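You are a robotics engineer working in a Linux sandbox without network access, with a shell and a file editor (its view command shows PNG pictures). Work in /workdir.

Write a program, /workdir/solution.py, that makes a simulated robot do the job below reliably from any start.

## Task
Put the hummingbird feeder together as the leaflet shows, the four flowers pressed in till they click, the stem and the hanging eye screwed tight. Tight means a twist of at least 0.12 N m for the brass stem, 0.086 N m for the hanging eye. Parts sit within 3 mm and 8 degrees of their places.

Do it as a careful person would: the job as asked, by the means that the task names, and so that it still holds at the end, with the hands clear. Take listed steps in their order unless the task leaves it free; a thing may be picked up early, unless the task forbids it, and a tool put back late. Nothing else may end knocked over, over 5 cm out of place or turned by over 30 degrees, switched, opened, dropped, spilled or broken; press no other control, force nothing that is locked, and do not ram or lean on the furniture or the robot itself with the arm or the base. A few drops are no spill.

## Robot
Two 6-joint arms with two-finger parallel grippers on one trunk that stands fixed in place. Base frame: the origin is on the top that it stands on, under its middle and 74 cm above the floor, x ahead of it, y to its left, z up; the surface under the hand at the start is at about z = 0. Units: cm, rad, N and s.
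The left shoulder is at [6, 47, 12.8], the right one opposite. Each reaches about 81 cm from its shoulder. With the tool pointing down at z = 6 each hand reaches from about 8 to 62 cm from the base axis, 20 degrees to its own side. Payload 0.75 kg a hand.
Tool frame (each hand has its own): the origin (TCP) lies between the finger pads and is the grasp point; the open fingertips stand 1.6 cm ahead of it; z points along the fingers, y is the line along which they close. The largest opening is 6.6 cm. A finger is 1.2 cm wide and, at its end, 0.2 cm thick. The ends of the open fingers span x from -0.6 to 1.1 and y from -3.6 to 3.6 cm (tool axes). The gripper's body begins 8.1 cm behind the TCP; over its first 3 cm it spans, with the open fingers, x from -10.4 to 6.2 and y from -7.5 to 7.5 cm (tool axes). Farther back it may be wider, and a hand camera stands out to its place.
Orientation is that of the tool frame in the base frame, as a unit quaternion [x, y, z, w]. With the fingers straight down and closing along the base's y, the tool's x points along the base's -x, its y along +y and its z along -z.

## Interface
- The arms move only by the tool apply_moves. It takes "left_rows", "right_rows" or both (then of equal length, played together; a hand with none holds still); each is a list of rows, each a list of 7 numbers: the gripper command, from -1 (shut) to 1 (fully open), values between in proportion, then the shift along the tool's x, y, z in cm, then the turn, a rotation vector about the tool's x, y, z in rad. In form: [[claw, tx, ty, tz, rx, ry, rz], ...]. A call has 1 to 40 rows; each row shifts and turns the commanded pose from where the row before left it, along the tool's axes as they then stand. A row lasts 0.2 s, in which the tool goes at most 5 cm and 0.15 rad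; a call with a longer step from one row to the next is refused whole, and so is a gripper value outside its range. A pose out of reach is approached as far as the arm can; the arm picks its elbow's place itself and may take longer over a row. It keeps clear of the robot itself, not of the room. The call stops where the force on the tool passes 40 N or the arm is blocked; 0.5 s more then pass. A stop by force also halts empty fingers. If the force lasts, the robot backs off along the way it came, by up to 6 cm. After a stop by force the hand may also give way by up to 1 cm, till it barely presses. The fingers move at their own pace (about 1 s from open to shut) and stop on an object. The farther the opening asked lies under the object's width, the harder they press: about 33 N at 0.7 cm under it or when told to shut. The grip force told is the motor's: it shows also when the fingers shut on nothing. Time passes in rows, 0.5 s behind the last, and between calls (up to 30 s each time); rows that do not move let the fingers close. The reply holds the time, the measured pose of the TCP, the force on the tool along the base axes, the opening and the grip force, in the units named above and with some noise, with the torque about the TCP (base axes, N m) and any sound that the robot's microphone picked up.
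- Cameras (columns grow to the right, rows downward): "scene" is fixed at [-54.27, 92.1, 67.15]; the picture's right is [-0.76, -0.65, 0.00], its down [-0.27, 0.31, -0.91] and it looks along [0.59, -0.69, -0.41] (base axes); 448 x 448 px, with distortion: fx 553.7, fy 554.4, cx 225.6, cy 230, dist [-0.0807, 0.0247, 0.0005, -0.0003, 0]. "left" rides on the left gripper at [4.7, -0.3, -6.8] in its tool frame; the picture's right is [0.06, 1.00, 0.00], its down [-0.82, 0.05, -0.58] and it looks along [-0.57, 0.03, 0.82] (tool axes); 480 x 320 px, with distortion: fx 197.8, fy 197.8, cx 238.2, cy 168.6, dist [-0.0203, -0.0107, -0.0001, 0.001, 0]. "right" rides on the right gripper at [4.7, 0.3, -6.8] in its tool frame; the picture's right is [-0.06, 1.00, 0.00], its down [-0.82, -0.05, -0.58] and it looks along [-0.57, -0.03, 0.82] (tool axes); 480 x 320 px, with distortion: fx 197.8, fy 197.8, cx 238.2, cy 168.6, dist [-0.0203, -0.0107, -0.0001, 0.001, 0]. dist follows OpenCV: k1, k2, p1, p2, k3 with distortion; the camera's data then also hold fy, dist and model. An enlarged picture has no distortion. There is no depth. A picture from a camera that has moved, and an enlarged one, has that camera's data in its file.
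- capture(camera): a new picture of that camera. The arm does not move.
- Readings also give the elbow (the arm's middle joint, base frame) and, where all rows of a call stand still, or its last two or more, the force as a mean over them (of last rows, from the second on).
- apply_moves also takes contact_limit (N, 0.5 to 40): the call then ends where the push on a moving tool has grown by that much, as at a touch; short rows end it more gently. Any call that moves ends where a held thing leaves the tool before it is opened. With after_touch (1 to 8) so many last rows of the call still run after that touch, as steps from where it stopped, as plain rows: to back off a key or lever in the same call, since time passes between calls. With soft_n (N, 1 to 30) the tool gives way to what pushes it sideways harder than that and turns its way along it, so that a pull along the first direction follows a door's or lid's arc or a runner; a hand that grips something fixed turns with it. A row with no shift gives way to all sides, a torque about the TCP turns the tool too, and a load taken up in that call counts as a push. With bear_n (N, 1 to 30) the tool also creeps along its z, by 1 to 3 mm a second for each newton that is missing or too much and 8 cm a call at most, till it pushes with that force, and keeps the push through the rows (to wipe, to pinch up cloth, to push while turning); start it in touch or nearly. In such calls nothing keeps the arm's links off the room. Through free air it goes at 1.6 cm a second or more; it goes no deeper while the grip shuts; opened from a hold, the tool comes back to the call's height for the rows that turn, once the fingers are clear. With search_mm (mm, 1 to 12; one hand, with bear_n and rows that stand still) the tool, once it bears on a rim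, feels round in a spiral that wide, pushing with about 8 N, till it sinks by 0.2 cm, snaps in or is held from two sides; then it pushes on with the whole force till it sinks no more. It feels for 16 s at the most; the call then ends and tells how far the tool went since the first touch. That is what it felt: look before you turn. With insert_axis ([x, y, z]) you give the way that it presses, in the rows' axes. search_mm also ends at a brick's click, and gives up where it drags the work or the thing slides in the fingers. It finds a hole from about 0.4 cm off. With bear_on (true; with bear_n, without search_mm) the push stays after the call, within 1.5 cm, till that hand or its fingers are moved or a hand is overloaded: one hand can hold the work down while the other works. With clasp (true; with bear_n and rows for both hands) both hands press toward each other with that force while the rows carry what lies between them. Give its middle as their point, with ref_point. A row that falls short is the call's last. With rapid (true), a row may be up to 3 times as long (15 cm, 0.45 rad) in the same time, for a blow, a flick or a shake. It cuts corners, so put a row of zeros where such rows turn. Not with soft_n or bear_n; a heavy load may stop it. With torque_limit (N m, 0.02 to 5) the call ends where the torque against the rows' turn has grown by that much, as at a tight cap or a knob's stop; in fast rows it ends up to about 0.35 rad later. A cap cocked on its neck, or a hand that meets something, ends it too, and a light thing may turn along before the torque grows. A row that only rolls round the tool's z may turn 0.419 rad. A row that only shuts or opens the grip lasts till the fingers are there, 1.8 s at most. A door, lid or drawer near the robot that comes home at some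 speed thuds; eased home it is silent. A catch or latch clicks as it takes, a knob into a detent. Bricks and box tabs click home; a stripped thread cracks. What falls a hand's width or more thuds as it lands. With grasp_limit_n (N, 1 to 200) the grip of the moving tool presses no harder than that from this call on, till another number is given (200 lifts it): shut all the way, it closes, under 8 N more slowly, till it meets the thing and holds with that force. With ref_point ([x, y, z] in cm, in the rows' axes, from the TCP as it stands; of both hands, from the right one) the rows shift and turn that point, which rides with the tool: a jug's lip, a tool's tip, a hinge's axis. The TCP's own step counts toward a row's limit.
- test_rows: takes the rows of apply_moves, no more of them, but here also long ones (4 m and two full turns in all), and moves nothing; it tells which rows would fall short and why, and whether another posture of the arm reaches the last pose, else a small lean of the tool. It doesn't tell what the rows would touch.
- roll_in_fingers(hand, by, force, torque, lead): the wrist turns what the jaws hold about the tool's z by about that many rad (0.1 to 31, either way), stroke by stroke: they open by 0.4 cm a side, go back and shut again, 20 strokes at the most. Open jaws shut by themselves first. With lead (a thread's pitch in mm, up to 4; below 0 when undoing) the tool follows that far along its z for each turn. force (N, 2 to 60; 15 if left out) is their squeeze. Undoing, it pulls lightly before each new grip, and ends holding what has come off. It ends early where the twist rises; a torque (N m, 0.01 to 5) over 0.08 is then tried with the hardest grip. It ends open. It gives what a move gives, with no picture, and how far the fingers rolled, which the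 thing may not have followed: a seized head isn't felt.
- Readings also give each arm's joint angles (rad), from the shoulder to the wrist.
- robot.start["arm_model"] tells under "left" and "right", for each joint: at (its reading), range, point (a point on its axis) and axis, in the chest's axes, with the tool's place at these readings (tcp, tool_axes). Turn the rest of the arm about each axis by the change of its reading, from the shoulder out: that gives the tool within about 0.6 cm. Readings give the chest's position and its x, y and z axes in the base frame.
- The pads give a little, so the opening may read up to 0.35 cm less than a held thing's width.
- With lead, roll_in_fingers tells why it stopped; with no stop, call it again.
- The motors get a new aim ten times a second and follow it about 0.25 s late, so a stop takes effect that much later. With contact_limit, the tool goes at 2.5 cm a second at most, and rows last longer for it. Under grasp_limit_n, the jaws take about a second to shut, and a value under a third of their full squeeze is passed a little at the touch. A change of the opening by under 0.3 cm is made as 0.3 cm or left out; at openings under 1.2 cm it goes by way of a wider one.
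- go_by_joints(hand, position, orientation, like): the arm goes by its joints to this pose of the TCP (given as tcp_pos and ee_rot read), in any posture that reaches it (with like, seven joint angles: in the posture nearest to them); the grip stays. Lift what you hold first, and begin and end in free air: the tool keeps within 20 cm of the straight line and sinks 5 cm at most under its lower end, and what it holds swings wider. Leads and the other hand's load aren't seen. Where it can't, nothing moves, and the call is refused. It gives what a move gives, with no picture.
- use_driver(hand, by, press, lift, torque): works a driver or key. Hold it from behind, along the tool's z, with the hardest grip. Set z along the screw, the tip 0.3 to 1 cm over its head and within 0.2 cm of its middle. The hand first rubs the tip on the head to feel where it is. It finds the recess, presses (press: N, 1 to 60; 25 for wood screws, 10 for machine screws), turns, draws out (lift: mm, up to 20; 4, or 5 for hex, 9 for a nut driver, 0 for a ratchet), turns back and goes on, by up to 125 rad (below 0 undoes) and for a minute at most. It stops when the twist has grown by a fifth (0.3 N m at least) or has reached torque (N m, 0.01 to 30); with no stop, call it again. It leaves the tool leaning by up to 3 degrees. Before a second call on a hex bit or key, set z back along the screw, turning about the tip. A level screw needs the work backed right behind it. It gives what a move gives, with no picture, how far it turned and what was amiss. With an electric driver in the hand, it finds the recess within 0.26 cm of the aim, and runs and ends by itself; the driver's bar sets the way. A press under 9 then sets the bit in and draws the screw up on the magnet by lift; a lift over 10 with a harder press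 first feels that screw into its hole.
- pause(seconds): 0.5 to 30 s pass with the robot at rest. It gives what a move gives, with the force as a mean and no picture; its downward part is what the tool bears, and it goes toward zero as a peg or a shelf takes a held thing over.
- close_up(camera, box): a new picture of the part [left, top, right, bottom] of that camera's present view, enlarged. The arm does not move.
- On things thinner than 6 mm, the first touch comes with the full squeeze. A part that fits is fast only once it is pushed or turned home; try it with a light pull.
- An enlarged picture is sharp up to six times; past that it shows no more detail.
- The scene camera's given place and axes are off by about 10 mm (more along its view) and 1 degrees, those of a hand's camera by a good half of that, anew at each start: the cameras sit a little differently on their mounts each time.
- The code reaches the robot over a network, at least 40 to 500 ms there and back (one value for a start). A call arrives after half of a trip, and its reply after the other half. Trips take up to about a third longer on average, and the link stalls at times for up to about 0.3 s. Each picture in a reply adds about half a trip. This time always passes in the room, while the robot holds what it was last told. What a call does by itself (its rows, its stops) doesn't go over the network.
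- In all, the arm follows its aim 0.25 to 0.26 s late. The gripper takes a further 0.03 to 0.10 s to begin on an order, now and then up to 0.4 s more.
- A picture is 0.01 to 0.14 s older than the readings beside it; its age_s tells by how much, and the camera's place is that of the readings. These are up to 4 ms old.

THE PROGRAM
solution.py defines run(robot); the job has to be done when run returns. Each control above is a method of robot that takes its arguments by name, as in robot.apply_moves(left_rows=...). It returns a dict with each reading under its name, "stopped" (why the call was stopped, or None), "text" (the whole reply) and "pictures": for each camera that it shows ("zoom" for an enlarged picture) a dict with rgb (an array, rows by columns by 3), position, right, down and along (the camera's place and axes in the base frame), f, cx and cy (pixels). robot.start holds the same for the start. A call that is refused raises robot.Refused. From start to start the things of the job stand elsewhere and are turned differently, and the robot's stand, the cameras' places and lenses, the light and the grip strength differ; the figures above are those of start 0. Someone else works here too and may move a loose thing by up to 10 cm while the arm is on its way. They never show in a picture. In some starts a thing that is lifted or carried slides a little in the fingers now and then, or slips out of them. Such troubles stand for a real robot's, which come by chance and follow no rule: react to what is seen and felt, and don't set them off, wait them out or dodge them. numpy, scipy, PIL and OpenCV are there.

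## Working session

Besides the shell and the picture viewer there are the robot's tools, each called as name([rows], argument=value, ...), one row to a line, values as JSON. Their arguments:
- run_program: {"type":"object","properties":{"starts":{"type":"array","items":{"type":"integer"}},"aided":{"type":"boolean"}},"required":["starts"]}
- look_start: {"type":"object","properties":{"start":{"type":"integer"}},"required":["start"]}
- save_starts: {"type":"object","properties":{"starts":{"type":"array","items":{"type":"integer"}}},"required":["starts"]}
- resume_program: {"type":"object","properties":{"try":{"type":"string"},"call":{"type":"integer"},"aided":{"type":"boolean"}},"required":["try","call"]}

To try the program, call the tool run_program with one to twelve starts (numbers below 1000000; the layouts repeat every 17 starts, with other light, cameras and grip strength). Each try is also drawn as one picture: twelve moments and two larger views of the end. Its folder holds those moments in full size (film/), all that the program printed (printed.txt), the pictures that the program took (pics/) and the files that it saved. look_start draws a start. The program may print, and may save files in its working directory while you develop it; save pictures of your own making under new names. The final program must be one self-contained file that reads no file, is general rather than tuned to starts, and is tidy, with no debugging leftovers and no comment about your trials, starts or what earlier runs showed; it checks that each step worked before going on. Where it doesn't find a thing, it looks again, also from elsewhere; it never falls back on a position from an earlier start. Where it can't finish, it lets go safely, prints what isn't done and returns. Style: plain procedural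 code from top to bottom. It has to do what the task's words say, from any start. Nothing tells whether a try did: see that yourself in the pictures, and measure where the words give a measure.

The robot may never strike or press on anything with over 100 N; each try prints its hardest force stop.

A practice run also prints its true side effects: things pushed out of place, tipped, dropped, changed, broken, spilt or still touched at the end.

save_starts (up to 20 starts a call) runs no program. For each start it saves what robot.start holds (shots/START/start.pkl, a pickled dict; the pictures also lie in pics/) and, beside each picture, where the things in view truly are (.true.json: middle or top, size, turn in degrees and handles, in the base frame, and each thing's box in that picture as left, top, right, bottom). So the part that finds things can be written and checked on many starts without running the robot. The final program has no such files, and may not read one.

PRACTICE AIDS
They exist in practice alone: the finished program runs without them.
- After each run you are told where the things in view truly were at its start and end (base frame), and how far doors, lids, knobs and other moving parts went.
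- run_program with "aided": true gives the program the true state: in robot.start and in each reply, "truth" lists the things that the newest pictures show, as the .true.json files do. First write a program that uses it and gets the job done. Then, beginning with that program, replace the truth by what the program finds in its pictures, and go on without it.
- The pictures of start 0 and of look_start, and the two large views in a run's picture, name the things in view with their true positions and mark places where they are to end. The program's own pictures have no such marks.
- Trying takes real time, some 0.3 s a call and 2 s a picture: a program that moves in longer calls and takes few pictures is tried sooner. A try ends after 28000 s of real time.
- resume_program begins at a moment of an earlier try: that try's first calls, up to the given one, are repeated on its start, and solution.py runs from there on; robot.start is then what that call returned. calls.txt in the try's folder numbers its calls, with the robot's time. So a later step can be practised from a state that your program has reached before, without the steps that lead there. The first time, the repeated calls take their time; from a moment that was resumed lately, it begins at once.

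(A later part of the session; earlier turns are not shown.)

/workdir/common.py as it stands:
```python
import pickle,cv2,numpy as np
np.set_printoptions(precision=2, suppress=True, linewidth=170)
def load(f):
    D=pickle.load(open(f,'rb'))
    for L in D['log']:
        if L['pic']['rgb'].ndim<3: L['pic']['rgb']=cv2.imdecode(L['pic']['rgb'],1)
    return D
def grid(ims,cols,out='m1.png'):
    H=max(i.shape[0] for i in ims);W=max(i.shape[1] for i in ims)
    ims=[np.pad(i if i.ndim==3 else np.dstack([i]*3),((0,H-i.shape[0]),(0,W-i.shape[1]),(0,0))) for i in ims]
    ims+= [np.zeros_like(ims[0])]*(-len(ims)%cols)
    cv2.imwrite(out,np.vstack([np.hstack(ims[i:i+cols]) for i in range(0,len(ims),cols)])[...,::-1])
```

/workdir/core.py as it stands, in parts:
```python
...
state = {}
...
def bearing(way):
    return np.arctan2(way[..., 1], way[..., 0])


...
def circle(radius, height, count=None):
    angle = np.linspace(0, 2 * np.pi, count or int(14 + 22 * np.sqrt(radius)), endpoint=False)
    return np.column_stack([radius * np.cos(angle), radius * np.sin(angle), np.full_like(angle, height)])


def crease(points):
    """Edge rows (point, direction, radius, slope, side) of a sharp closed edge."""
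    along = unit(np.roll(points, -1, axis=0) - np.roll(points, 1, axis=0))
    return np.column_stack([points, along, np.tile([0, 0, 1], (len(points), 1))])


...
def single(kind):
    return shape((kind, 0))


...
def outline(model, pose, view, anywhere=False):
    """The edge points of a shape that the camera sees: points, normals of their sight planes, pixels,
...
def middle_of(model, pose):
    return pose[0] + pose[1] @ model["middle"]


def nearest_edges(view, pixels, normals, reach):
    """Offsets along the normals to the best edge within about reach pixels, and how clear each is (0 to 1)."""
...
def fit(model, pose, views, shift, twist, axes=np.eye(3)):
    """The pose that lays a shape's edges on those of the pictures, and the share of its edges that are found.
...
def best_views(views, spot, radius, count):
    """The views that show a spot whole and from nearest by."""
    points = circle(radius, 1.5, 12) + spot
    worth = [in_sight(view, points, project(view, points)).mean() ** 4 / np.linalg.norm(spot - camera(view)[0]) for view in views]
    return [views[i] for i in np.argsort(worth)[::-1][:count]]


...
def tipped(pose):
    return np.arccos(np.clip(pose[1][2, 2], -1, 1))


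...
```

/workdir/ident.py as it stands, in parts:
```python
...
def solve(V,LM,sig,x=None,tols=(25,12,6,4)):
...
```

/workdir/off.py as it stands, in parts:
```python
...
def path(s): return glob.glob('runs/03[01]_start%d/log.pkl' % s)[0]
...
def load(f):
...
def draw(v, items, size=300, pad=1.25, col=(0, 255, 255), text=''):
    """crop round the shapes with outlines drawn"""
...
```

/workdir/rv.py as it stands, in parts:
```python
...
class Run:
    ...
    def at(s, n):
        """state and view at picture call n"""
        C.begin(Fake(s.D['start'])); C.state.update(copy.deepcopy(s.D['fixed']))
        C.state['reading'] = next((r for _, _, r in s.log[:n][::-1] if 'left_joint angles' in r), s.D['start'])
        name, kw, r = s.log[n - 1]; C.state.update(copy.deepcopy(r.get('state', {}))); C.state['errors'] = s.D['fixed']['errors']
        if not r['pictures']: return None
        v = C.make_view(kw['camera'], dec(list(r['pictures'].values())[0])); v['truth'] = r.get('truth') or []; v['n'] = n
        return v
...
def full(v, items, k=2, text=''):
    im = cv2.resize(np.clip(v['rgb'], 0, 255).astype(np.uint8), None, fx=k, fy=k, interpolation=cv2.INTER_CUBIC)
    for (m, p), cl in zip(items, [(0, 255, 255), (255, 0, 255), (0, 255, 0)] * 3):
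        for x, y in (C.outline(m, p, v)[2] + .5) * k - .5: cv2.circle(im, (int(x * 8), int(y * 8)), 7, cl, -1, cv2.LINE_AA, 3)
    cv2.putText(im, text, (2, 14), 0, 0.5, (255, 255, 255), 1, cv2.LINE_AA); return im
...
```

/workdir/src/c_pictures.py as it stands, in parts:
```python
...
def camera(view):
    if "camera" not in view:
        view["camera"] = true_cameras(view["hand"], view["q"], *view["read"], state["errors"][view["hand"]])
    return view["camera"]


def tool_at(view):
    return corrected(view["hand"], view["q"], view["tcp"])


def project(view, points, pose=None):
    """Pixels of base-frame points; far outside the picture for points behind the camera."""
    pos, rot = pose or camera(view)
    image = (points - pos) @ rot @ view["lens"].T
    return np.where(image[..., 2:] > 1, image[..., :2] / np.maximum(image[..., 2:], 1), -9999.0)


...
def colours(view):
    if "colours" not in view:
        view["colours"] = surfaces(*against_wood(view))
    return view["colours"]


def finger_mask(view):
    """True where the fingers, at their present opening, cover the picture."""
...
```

View /workdir/m1.png

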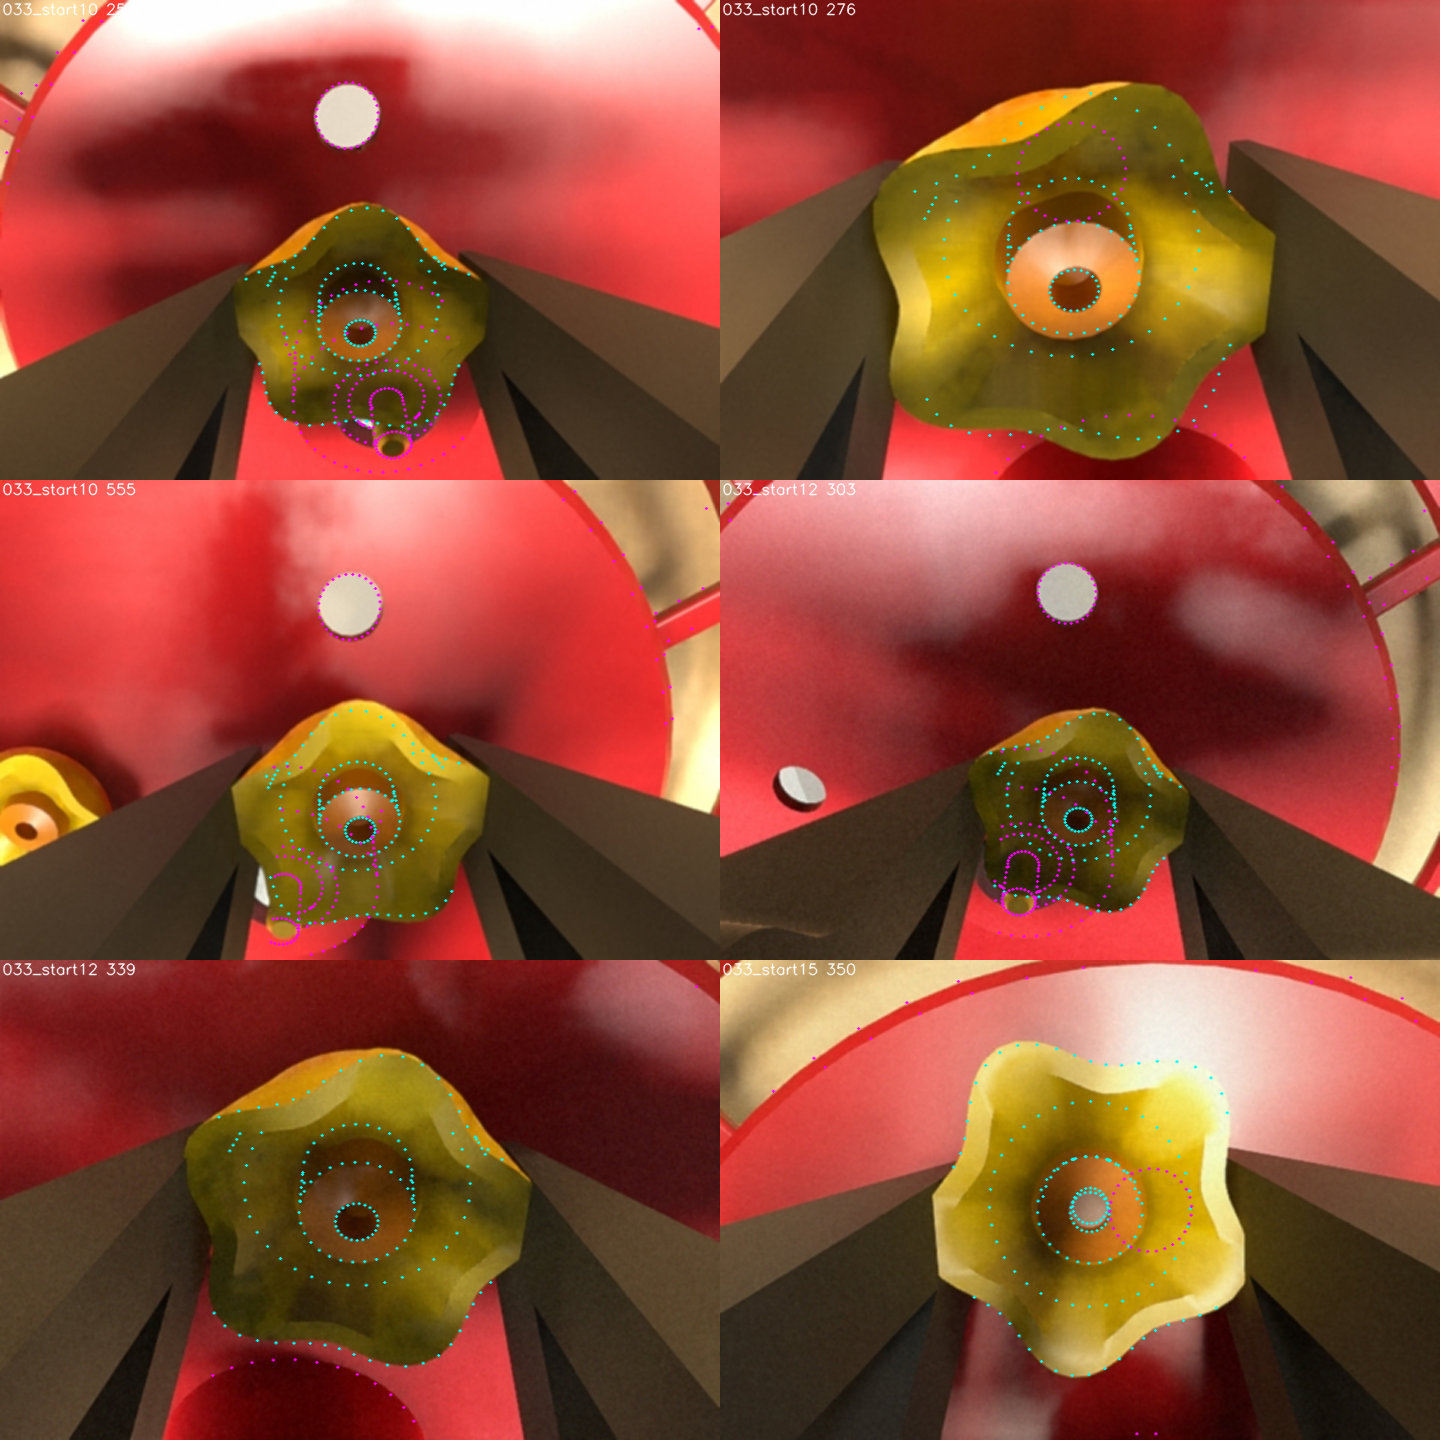

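```bash
cd /workdir && grep -l search_mm x*.py; cat > q2.py <<'E'
from rv import *
ims=[]
for run in ('033_start15','033_start12','033_start9','033_start13'):
    R = Run(run)
    for n,name,pose,kind in R.D['events']:
        if kind=='flower' and (C.tipped(pose)>0.4 or (name=='sight_loose' and len(ims)<7)):
            v=R.at(n); im=draw(v,[(C.single('flower'),pose)],350,1.3,text='%s %d'%(run,n)); 
            P=C.outline(C.single('flower'),pose,v)[2]
            ims.append(im)
print(len(ims))
grid(ims[:12],4)
E
python3 q2.py
```

```text
x2.py
54
```

View /workdir/m1.png

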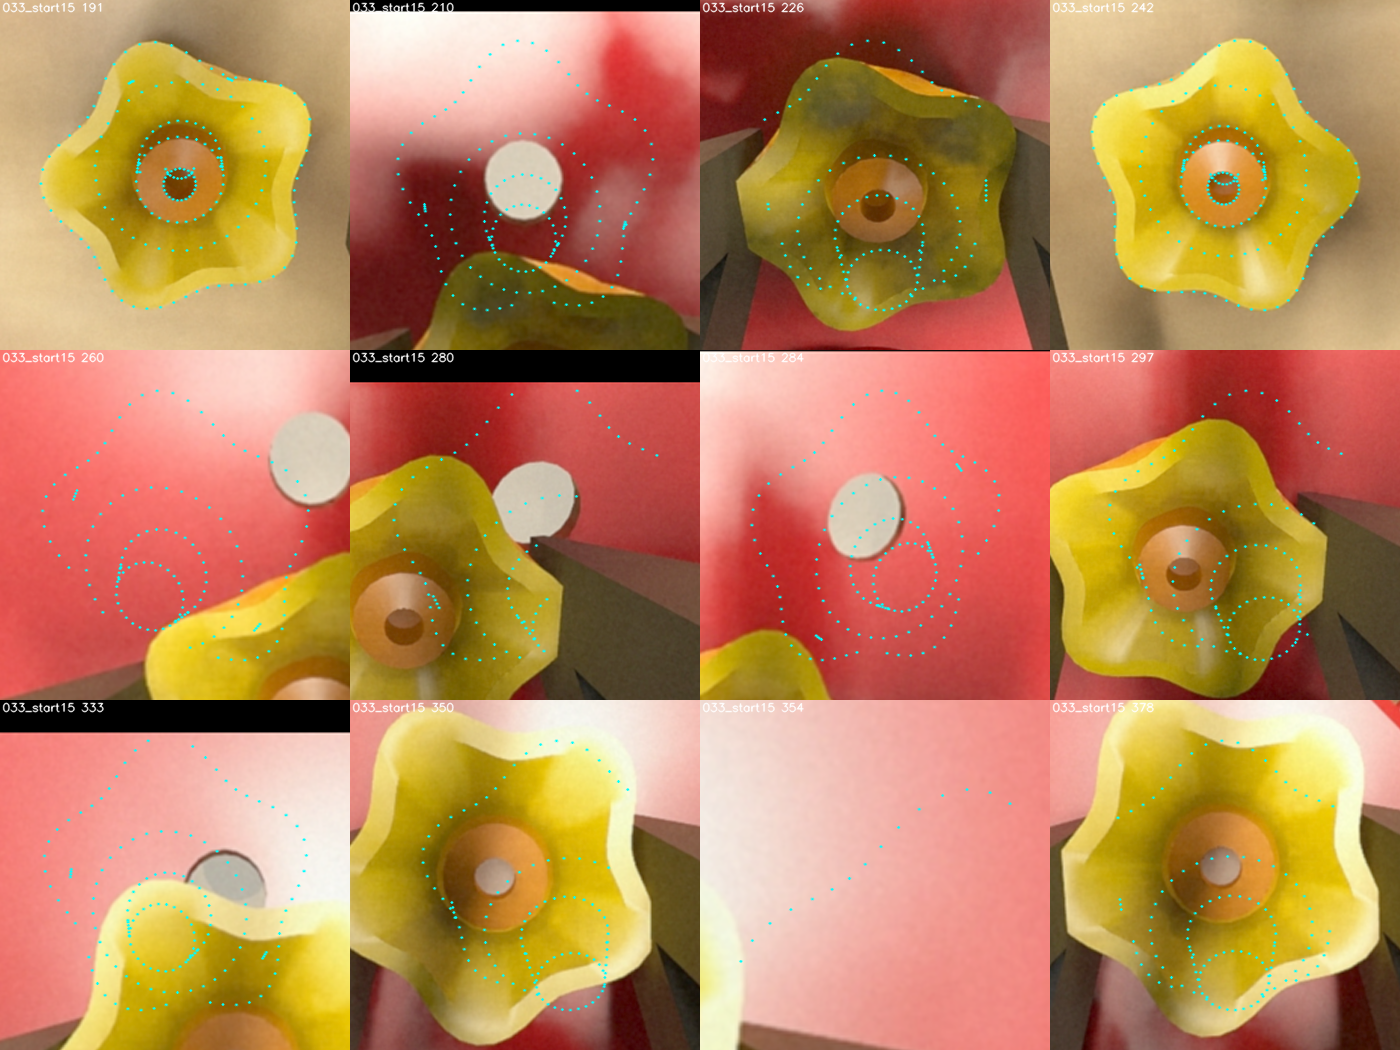

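```bash
cd /workdir && grep -v '^\s*$' runs/033_start15/printed.txt | awk '$1>=178 && $1<=412' | grep -v -E 'sight_loose|====' | cut -c1-150 | sed 's/  */ /g'; grep -n -B3 -A8 search_mm x2.py | head -40; python3 rv.py 033_start15 260 284 333 354
```

```text
 178 329 sight_feeder: 0.62 cover [21.36 -0.11 3.36] t1 | true t0 err [-0.04 0.19 -0.14] lean [ 0. -0.01]
 178 329 take flower
 184 348 identify: right 1.34 flower [ 6.94 -17.78 0.94] t0 | true t0 err [-0.16 0.32 -0.16] grip {'cost': 0.87, 'yaw': 3.56, 'tilt': 0.75, 
 188 356 identify: right 1.51 flower [ 7. -17.77 0.86] t0 | true t0 err [-0.1 0.33 -0.24] grip {'cost': -0.57, 'yaw': 3.67, 'tilt': 0.0, 
 199 368 sink: True gap 0.07 R tip [ 7.18 -17.75 1.1 ] push 4.0 w 4.80
 203 370 sight_held: 0.66 flower [ 6.89 -18.08 4.81] t1 | true t2 err [-0.11 0.32 -0.19] held [ 0.15 -0.01 2.75] ax [ 0. -0.]
 203 370 take: R tip [ 7.03 -18.02 4.9 ] push -7.0 w 2.67 True skew -0.00 foot [ 0.15 -0.01 2.75]
 203 370 enter flower
 210 388 sight_held: 0.65 flower [21.87 -3.08 6.12] t0 | true t2 err [-0.03 0.52 -0.28] held [ 0.17 -0.02 2.76] ax [ 0. -0.]
 210 388 sight_feeder: 0.57 cover [21.4 -0.01 3.34] t0 | true t0 err [-0. 0.29 -0.16] lean [0. 0.01]
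 210 388 aim: move [ 1.6 0.06 -1.9 ] true z -2.00
 224 404 sink: True gap -0.23 R tip [22.21 -4.86 3.51] push 0.9 w 2.67
 226 404 sight_held: 0.68 flower [22.19 -4.72 3.4 ] t2 | true t1 err [-0.01 0.48 -0.3 ] held [ 0.16 -0.02 2.75] ax [0. 0.]
 226 404 sight_feeder: 0.71 cover [21.41 -0.2 3.25] t1 | true t0 err [ 0.01 0.4 -0.25] lean [-0. 0.01]
 226 404 aim: move [0.1 0.08 0.76] true z 0.60
 230 407 heard: snap
 230 408 press_home: True R tip [22.21 -4.92 3.24] push 7.6 w 2.67
 235 412 sight_feeder: 0.67 cover [21.91 -0.01 3.21] t1 | true t0 err [ 0.01 0.39 -0.29] lean [-0.01 0.01]
 235 412 take flower
 239 420 identify: right 1.49 flower [33.07 -5.64 0.83] t0 | true t0 err [ 0.07 0.26 -0.27] grip {'cost': 1.33, 'yaw': 6.02, 'tilt': 0.0, 'rea
 250 432 sink: True gap -0.13 R tip [33.06 -5.65 0.84] push -2.1 w 4.77
 254 435 sight_held: 0.63 flower [32.93 -5.86 4.53] t1 | true t0 err [ 0.13 0.34 -0.27] held [ 0.25 -0.07 2.63] ax [0.01 0. ]
 254 435 take: R tip [32.91 -5.8 4.51] push -6.2 w 2.69 True skew -0.01 foot [ 0.25 -0.07 2.63]
 254 435 enter flower
 260 442 sight_held: 0.63 flower [19.14 -1. 6.04] t0 | true t1 err [ 0.14 0.4 -0.26] held [ 0.27 -0.04 2.63] ax [0.01 0.01]
 260 442 sight_feeder: 0.49 cover [21.78 -0.01 3.33] t1 | true t0 err [-0.12 0.39 -0.17] lean [-0.01 0.01]
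 260 442 aim: move [ 1.26 1.63 -1.88] true z -2.00
 278 464 sink: False gap 0.45 R tip [17.86 -2.45 3.98] push 16.5 w 2.69
 280 464 sight_held: 0.62 flower [17.86 -2.47 4. ] t1 | true t0 err [ 0.06 0.43 -0.3 ] held [ 0.29 -0.02 2.63] ax [0.01 0.01]
 280 464 sight_feeder: 0.48 cover [21.85 0. 3.37] t1 | true t0 err [-0.05 0.4 -0.13] lean [-0.01 -0. ]
 280 464 aim: move [ 0.6 -1.5 0.16] true z 0.00
 284 467 sight_held: 0.61 flower [19.45 -2.84 5.77] t1 | true t1 err [ 0.05 0.36 -0.23] held [ 0.3 -0.07 2.62] ax [0.01 0.01]
 284 467 sight_feeder: 0.65 cover [21.91 -0.02 3.31] t0 | true t0 err [ 0.01 0.38 -0.19] lean [-0. -0.]
 284 467 aim: move [ 2.15 -1.84 -1.61] true z -1.70
 295 481 sink: True gap -0.02 R tip [17.28 -1.09 3.51] push -0.7 w 2.69
 297 481 sight_held: 0.63 flower [17.28 -1.14 3.53] t0 | true t1 err [ 0.08 0.36 -0.27] held [ 0.29 -0.06 2.63] ax [0.01 0.01]
 297 481 sight_feeder: 0.50 cover [21.64 -0.02 3.41] t0 | true t0 err [-0.16 0.38 -0.09] lean [-0. 0.]
 297 481 aim: move [ 0.3 -0.7 0.73] true z 0.60
 301 484 heard: snap
 301 485 press_home: True R tip [17.34 -1.16 3.11] push 5.3 w 2.69
 304 488 sight_feeder: 0.64 cover [21.79 0.33 3.24] t1 | true t0 err [-0.01 0.43 -0.26] lean [-0. 0.01]
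 304 488 take flower
 311 505 identify: right 1.50 flower [45.06 -1.08 0.8 ] t1 | true t0 err [-0.04 0.32 -0.3 ] grip {'cost': 1.41, 'yaw': 3.4, 'tilt': -0.3, 'rea
 323 518 sink: True gap -0.40 R tip [45.13 -1.22 0.56] push -2.6 w 4.79
 327 521 sight_held: 0.66 flower [45.09 -1.24 4.98] t2 | true t1 err [-0.11 0.26 -0.32] held [-0.01 -0. 2.3 ] ax [0.32 0.02]
 327 521 take: R tip [45.12 -1.21 4.68] push -6.0 w 2.60 True skew -0.32 foot [-0.01 -0. 2.3 ]
 327 521 enter flower
 333 528 sight_held: 0.67 flower [24.52 0.8 6.13] t1 | true t2 err [-0.08 0.4 -0.27] held [-0.01 -0.05 2.31] ax [0.32 0.02]
 333 528 sight_feeder: 0.58 cover [21.8 0.43 3.32] t1 | true t0 err [ 0. 0.53 -0.18] lean [0.01 0. ]
 333 528 aim: move [ 1.97 0.69 -2.02] true z -2.10
 348 546 sink: False gap 0.44 R tip [26.32 2.13 3.66] push 13.2 w 2.60
 350 546 sight_held: 0.66 flower [26.27 2.11 3.95] t1 | true t1 err [-0.13 0.41 -0.35] held [-0.02 -0.01 2.3 ] ax [0.32 0.01]
 350 546 sight_feeder: 0.54 cover [21.71 0.32 3.17] t2 | true t0 err [-0.09 0.32 -0.33] lean [-0.04 0.01]
 350 546 aim: move [-0.17 -0.73 0.22] true z 0.00
 354 550 sight_held: 0.66 flower [24.59 1.52 6.02] t1 | true t1 err [-0.11 0.32 -0.38] held [-0.07 0.03 2.3 ] ax [0.33 0.01]
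 354 550 sight_feeder: 0.61 cover [21.81 0.38 3.36] t1 | true t0 err [ 0.01 0.38 -0.14] lean [0.01 0.02]
 354 550 aim: move [ 0.44 -3.6 -1.79] true z -2.10
 376 576 sink: False gap 0.33 R tip [26.29 -1.77 3.69] push 11.1 w 2.58
 378 576 sight_held: 0.65 flower [26.24 -1.75 3.98] t1 | true t0 err [-0.06 0.35 -0.32] held [-0.01 -0.04 2.3 ] ax [0.33 0.01]
 378 576 sight_feeder: 0.49 cover [21.86 0.38 3.4 ] t1 | true t0 err [ 0.06 0.38 -0.1 ] lean [0.01 0.01]
 378 576 aim: move [-0.27 -0.03 0.27] true z 0.00
 382 579 sight_held: 0.65 flower [24.2 -2.2 6.18] t1 | true t1 err [-0.1 0.4 -0.32] held [-0.03 -0.04 2.29] ax [0.33 0.02]
 382 579 sight_feeder: 0.65 cover [21.72 0.37 3.3 ] t0 | true t0 err [-0.08 0.37 -0.2 ] lean [-0. 0.]
 382 579 aim: move [ 3. 2.88 -2.03] true z -2.20
 393 592 sink: True gap -0.03 R tip [26.59 1.26 3.24] push 2.7 w 2.58
 395 592 sight_held: 0.64 flower [26.53 1.23 3.53] t1 | true t0 err [-0.07 0.33 -0.37] held [-0.04 0. 2.29] ax [0.33 0.02]
 395 592 sight_feeder: 0.53 cover [21.97 0.4 3.33] t1 | true t0 err [-0.03 0.4 -0.17] lean [-0.01 0.02]
 395 592 aim: move [-0.86 -2.39 0.7 ] true z 0.40
 407 604 press_home: False R tip [26.71 1.5 3.21] push 24.5 w 2.58
23-    pick_flower(h, 37.7, -15.6, -0.6)
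24-    x, y = hole(1); x += 0.3
25-    fly(h, P(x, y, 18, yaw)); go(h, P(x, y, 6.6, yaw)); settle(h, P(x, y, 6.6, yaw)); say(h, 'over'); snap(h, 'flower', 'cover')
26:    play(h, [], rest=3, bear_n=25, search_mm=5); say(h, 'searched', 1); snap(h, 'flower', 'cover')
27-    set_claw(h, 4.4); rise(h, 18); snap(h, 'flower', 'cover')
28-    mark('f2')
```

View /workdir/m1.png

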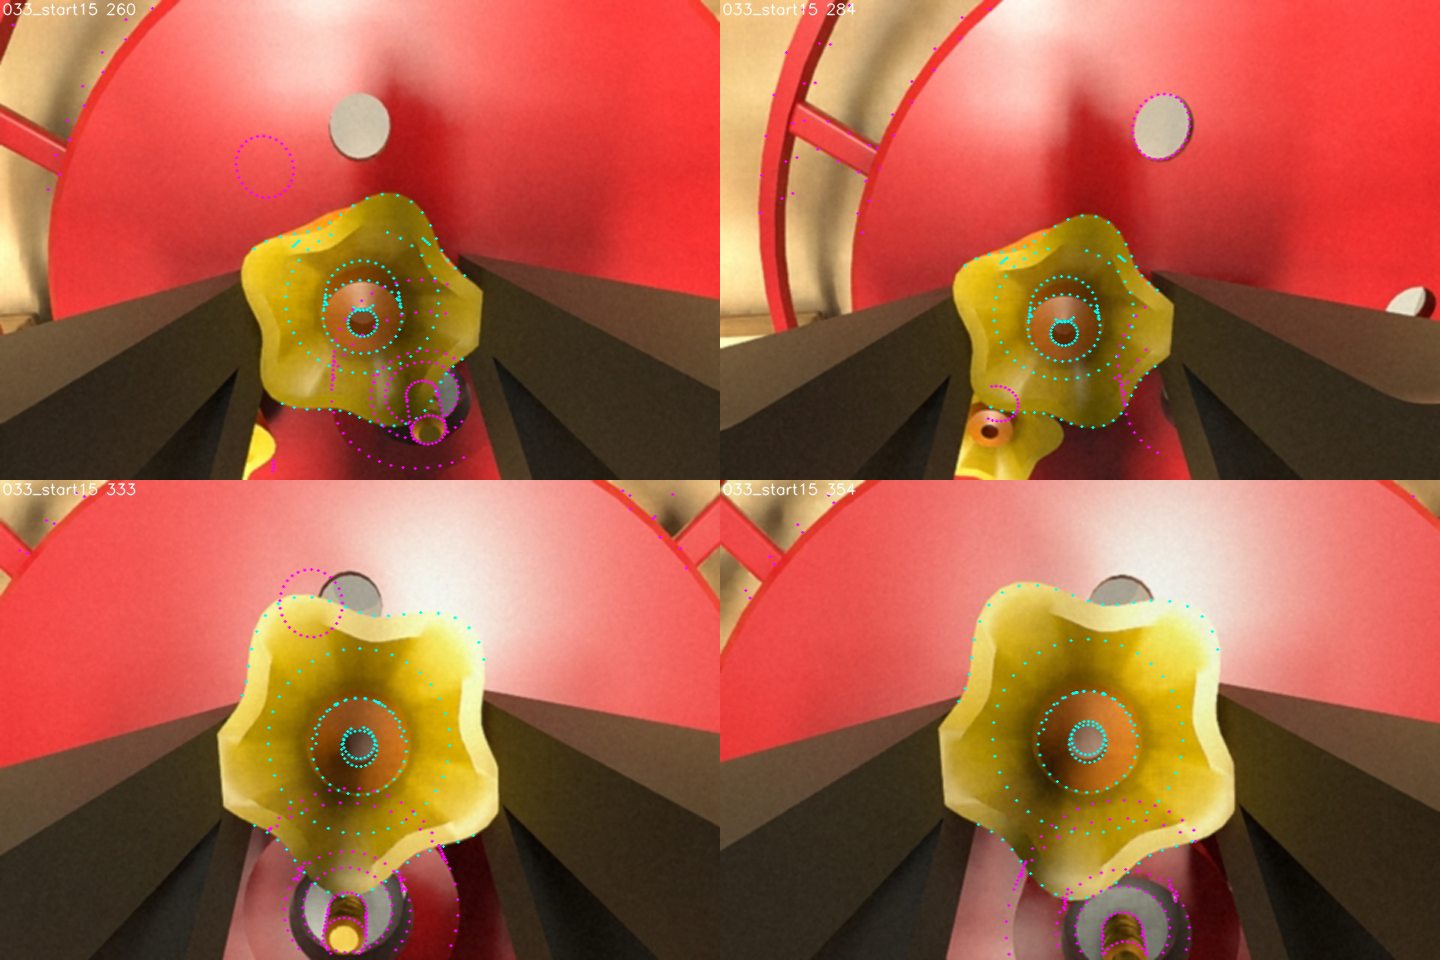

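```bash
cd /workdir && cat > q3.py <<'E'
from rv import *
import pickle
S=[]
for run in ('033_start15','033_start12','033_start9','033_start13','033_start10'):
    R = Run(run)
    for n,name,pose,kind in R.D['events']:
        if kind=='flower' and name in('sight_held','sight_loose'):
            v=R.at(n); C.camera(v); C.finger_mask(v); C.colours(v); v['tool']=C.tool_at(v)
            c=C.middle_of(C.single('flower'),pose)
            T=sorted([t for t in v['truth'] if 'flower' in t['name']],key=lambda t:np.linalg.norm(t['centre']-c))
            v['rgb']=v['rgb'].astype(np.float16); v['colours']={'yellow':v['colours']['yellow'].astype(np.float16)}
            S.append((run,n,name,pose,v,T[0] if T else None))
print(len(S)); print(S[3][5])
pickle.dump(S,open('flowers.pkl','wb'))
E
python3 q3.py; ls -la flowers.pkl
cat > q4.py <<'E'
from off import *
from common import grid
S=pickle.load(open('flowers.pkl','rb'))
C.tool_at=lambda v:v['tool']
ims=[]
for run,n,name,pose,v,T in [s for s in S if s[2]=='sight_held'][::11][:8]:
    v['rgb']=np.float32(v['rgb'])
    p,sh=C.fit(C.single('flower'),pose,[v],[.5,.5,.5],[.15,.15,.15])
    ims.append(draw(v,[(C.single('flower'),p)],400,1.25,text='%s %d dz %.2f t %.0f/%d'%(run,n,p[0][2]-pose[0][2],np.degrees(C.tipped(p)),T['tilt'])))
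grid(ims,4)
E
python3 q4.py
```

```text
122
{'name': 'feeder flower', 'centre': [22.2, -5.2, 3.7], 'size': [2.9, 2.9, 2.2], 'yaw': 175.0, 'tilt': 1, 'foot_top_z': [2.6, 4.8]}
-rw-r--r-- 1 agent agent 168982767 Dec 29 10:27 flowers.pkl
```

View /workdir/m1.png

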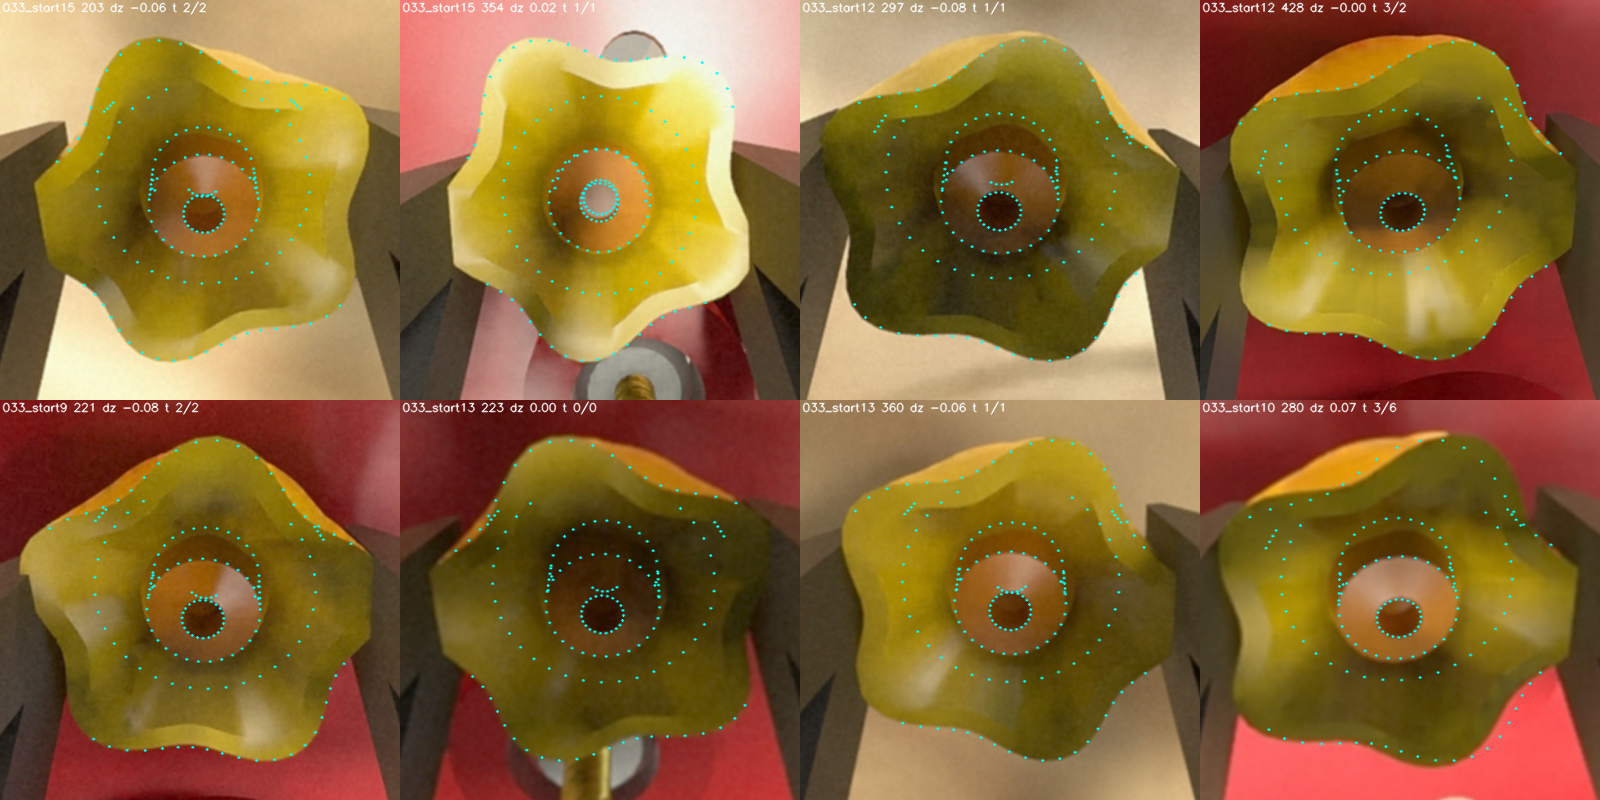

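```bash
cd /workdir && cat > q5.py <<'E'
from off import *
from common import grid
S=pickle.load(open('flowers.pkl','rb'))
C.tool_at=lambda v:v['tool']
for s in S: s[4]['rgb']=np.float32(s[4]['rgb'])
names='r a z b  ri ai zi  r1 z1  r2 z2  r3 z3  r4 z4 a2'.split()
x=np.array([1.485,.155,2.15,0.0, 1.33,.15,2.17, .52,1.9, .62,1.35, .19,2.05, 1.25,1.6, 0.0])
def wav(r,a,z,b,n=60,a2=0):
    p=C.circle(1,0,n); th=np.arctan2(p[:,1:2],p[:,:1]); c=np.cos(5*th); return p*(r+a*c+a2*np.cos(10*th))+(z+b*c)*C.UP
def feats(x):
    return [wav(*x[:4],60,x[15]),wav(x[4],x[5],x[6],x[3],60,x[15]),C.circle(*x[7:9],30),C.circle(*x[9:11],30),C.circle(*x[11:13],24),C.circle(*x[13:15],40)]
def model(x):
    m=dict(C.single('flower')); m['edges']=np.vstack([C.crease(f) for f in feats(x)]); return m
grp=np.concatenate([np.full(len(f),i) for i,f in enumerate(feats(x))])
poses=[s[3] for s in S]
for it in range(6):
    m=model(x); J=np.stack([(np.vstack(feats(x+1e-3*e))-np.vstack(feats(x)))/1e-3 for e in np.eye(len(x))],-1)
    A=np.eye(len(x))*300; b=np.zeros(len(x)); A[2,2]=1e9; A[0,0]=1e9; st=[[] for _ in range(6)]; E=[]
    for i,(run,n,name,pose,v,T) in enumerate(S):
        p,sh=C.fit(m,poses[i],[v],[.5,.5,.5],[.15,.15,.15]); poses[i]=p
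        pts,nor,pix,flat,sc,rows=C.outline(m,p,v); noise=v['zoom']**.7
        off,cl=C.nearest_edges(v,pix,flat,2*noise); w=cl/(1+(off/(1.5*noise))**2)**2/noise**2
        Jm=np.einsum('ni,nip->np',nor@p[1],J[rows])*sc[:,None]; Jp=np.column_stack([nor,np.cross(pts-p[0],nor)])*sc[:,None]
        H=np.linalg.inv(Jp.T*w@Jp+np.eye(6)); B=Jm.T*w@Jp
        A+=Jm.T*w@Jm-B@H@B.T; b+=Jm.T*w@off-B@H@(Jp.T*w@off)
        for g in range(6): st[g]+=list((cl*np.exp(-.5*(off/noise)**2))[grp[rows]==g])
        if T: E.append((C.middle_of(m,p)[2]-T['centre'][2],np.degrees(C.tipped(p))-T['tilt'],sh,name=='sight_held'))
    x=x+np.linalg.solve(A,b); E=np.array(E)
    print(dict(zip(names,x.round(3).tolist()))); print('  found',[(round(float(np.mean(s)),2),len(s)) for s in st],'held',E[E[:,3]>0].mean(0),E[E[:,3]>0].std(0),'loose',E[E[:,3]==0].mean(0),E[E[:,3]==0].std(0))
ims=[draw(S[i][4],[(model(x),poses[i])],400,1.25) for i in range(3,122,15)]
grid(ims,4)
E
time python3 q5.py
```

```text
{'r': 1.485, 'a': 0.171, 'z': 2.15, 'b': -0.005, 'ri': 1.318, 'ai': 0.156, 'zi': 2.186, 'r1': 0.514, 'z1': 1.939, 'r2': 0.617, 'z2': 1.394, 'r3': 0.192, 'z3': 2.053, 'r4': 1.247, 'z4': 1.643, 'a2': 0.001}
  found [(0.83, 5302), (0.29, 6339), (0.88, 3660), (0.64, 2781), (0.95, 2928), (0.37, 1688)] held [-0.22  0.4   0.62  1.  ] [0.13 1.   0.05 0.  ] loose [-0.2   1.41  0.67  0.  ] [0.08 0.64 0.03 0.  ]
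{'r': 1.485, 'a': 0.175, 'z': 2.15, 'b': -0.007, 'ri': 1.305, 'ai': 0.167, 'zi': 2.19, 'r1': 0.513, 'z1': 1.944, 'r2': 0.615, 'z2': 1.422, 'r3': 0.192, 'z3': 2.054, 'r4': 1.248, 'z4': 1.671, 'a2': 0.001}
  found [(0.92, 5310), (0.29, 6404), (0.91, 3660), (0.64, 2804), (0.97, 2928), (0.38, 1624)] held [-0.19  0.47  0.65  1.  ] [0.13 1.2  0.05 0.  ] loose [-0.18  0.72  0.7   0.  ] [0.08 0.7  0.03 0.  ]
{'r': 1.485, 'a': 0.176, 'z': 2.15, 'b': -0.007, 'ri': 1.287, 'ai': 0.186, 'zi': 2.193, 'r1': 0.513, 'z1': 1.945, 'r2': 0.614, 'z2': 1.444, 'r3': 0.192, 'z3': 2.055, 'r4': 1.249, 'z4': 1.694, 'a2': 0.001}
  found [(0.93, 5308), (0.31, 6462), (0.91, 3660), (0.65, 2821), (0.96, 2928), (0.38, 1593)] held [-0.17  0.61  0.65  1.  ] [0.15 1.41 0.05 0.  ] loose [-0.18  0.56  0.7   0.  ] [0.08 0.7  0.02 0.  ]
{'r': 1.485, 'a': 0.175, 'z': 2.15, 'b': 0.0, 'ri': 1.272, 'ai': 0.198, 'zi': 2.18, 'r1': 0.513, 'z1': 1.945, 'r2': 0.613, 'z2': 1.463, 'r3': 0.192, 'z3': 2.055, 'r4': 1.251, 'z4': 1.712, 'a2': 0.004}
  found [(0.94, 5311), (0.47, 6535), (0.91, 3660), (0.65, 2881), (0.96, 2928), (0.38, 1570)] held [-0.18  0.69  0.69  1.  ] [0.15 1.43 0.05 0.  ] loose [-0.18  0.52  0.74  0.  ] [0.09 0.65 0.02 0.  ]
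{'r': 1.485, 'a': 0.176, 'z': 2.15, 'b': 0.002, 'ri': 1.264, 'ai': 0.198, 'zi': 2.168, 'r1': 0.512, 'z1': 1.945, 'r2': 0.613, 'z2': 1.479, 'r3': 0.192, 'z3': 2.054, 'r4': 1.254, 'z4': 1.728, 'a2': 0.007}
  found [(0.94, 5311), (0.6, 6593), (0.91, 3660), (0.64, 2932), (0.96, 2928), (0.38, 1635)] held [-0.16  0.5   0.72  1.  ] [0.15 1.36 0.05 0.  ] loose [-0.19  0.42  0.78  0.  ] [0.09 0.57 0.02 0.  ]
{'r': 1.485, 'a': 0.176, 'z': 2.15, 'b': 0.001, 'ri': 1.259, 'ai': 0.195, 'zi': 2.162, 'r1': 0.512, 'z1': 1.945, 'r2': 0.613, 'z2': 1.492, 'r3': 0.192, 'z3': 2.054, 'r4': 1.257, 'z4': 1.742, 'a2': 0.009}
  found [(0.93, 5304), (0.65, 6630), (0.91, 3660), (0.64, 2936), (0.97, 2928), (0.38, 1656)] held [-0.14  0.47  0.73  1.  ] [0.15 1.34 0.05 0.  ] loose [-0.18  0.45  0.79  0.  ] [0.09 0.46 0.02 0.  ]
real	0m19.774s
user	0m19.475s
sys	0m0.408s
```

View /workdir/m1.png

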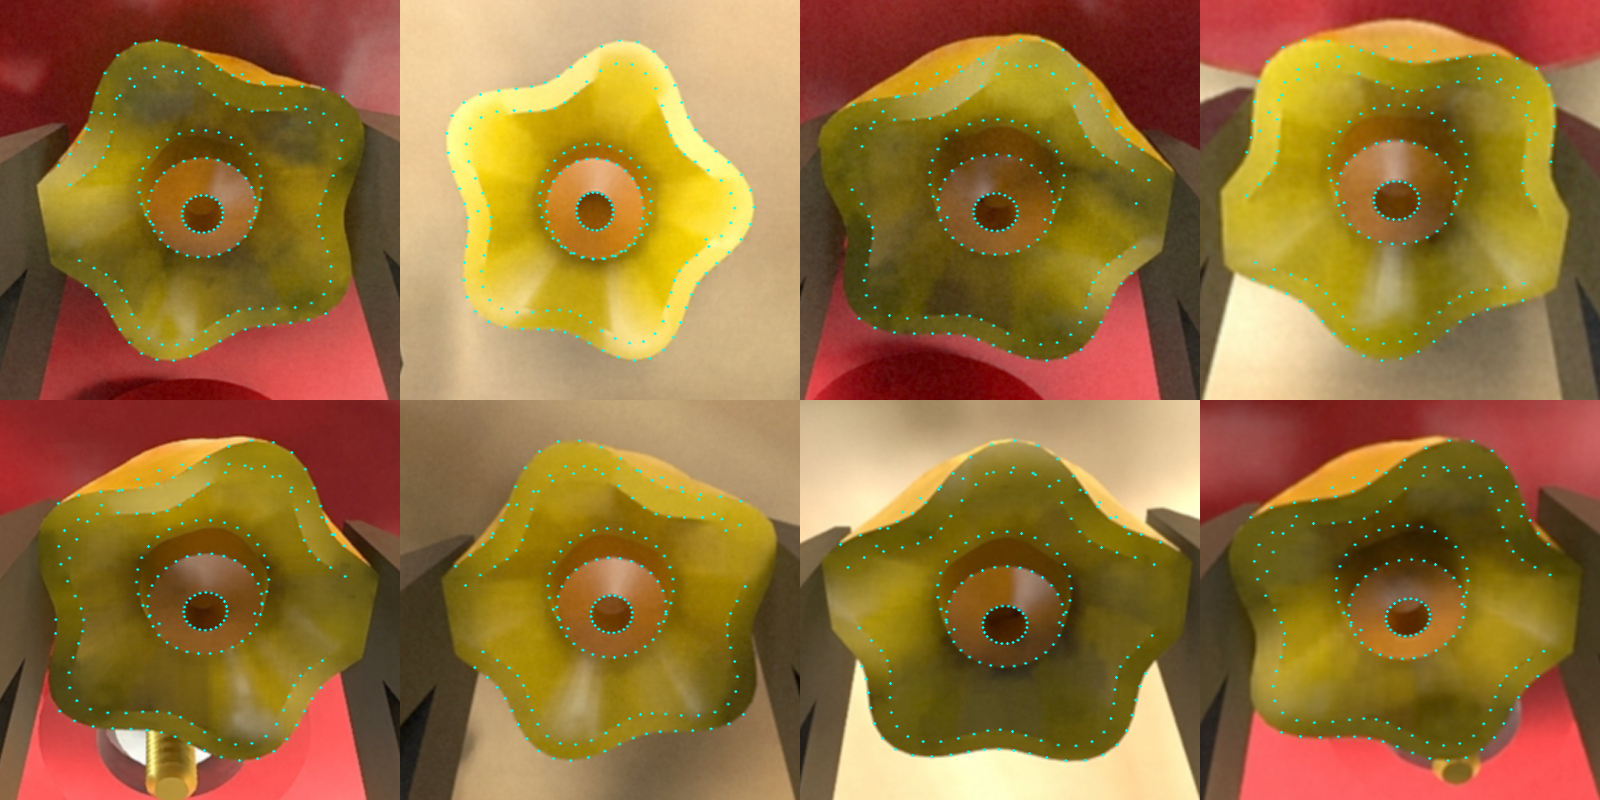

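```bash
cd /workdir && cat p1.py; cat > q6.py <<'E'
from off import *
from common import grid
St=pickle.load(open('stock.pkl','rb'))
ims=[]
for s in (2,5,14,6,11,7):
    D,views,truth=load(path(s)); C.state.update(St[s])
    e=[t for t in truth if 'eye' in t['name']][0]; print(s,e['centre'],e['tilt'],e['yaw'],'block',C.state['block'][0],np.degrees(C.bearing(C.state['block'][1][:,0])).round(), 'local',(np.array(e['centre'])-C.state['block'][0])@C.state['block'][1])
    c=np.array(e['centre']) if s!=7 else np.array([t for t in truth if 'flower' in t['name'] and t['tilt']>20][0]['centre'])
    v=C.best_views(views,c*[1,1,0],4,1)[0]; p=C.project(v,c); k=4
    M=np.array([[k,0,230-k*p[0]],[0,k,230-k*p[1]]]); ims.append(cv2.warpAffine(np.clip(v['rgb'],0,255).astype(np.uint8),M,(460,460),flags=cv2.INTER_CUBIC))
grid(ims,3)
E
python3 q6.py
```

```text
from off import *
import time
S=pickle.load(open('stock.pkl','rb'))
for s in map(int,sys.argv[1:]) if len(sys.argv)>1 else range(17):
    D=pickle.load(open(path(s),'rb')); C.begin(Fake(D['start'])); C.state['reading']=[r for _,_,r in D['log'] if 'left_joint angles' in r][-1]
    C.state.update(S[s]); t0=time.time()
    C.state['site']=site=C.choose_site()
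    w=[]
    for p in C.state['parts']:
        g=C.best_grip(p['kind'],p['pose'],C.relief(C.height_map(p)))
        way=p['kind'] in('flower','moat','eye') and np.linalg.norm((C.centre(p)-site)[:2])<C.in_the_way(p)
        w.append('%s%s%.0f:%s%.0f,t%.2f%s'%('*'*int(way),p['kind'][0],np.degrees(C.tipped(p['pose'])),g['hand'][0].upper(),g['cost'],g['tilt'],'' if g['ready'] else '>%.2f'%g['putting tilt']))
    print(s,site[:2],'%.1fs'%(time.time()-t0),' '.join(w).replace(',t0.00',''))
2 [34.4, -31.0, 0.7] 104 -144.0 block [ 27.14 -25.8    0.  ] 5.0 local [ 6.82 -5.76  0.7 ]
5 [28.3, -33.8, 0.7] 104 65.0 block [ 26.8 -20.7   0. ] 1.0 local [  1.24 -13.13   0.7 ]
14 [27.3, -4.2, 1.1] 87 53.0 block [ 22.21 -15.61   0.  ] -2.0 local [ 4.6  11.62  1.1 ]
6 [25.1, -19.7, 2.3] 105 88.0 block [ 26.61 -21.01   0.  ] -0.0 local [-1.51  1.3   2.3 ]
11 [20.0, -25.1, 2.3] 105 -175.0 block [ 24.14 -17.3    0.  ] 5.0 local [-4.75 -7.44  2.3 ]
7 [38.3, -16.3, 0.7] 105 -1.0 block [ 19.21 -18.36   0.  ] -2.0 local [18.99  2.89  0.7 ]
```

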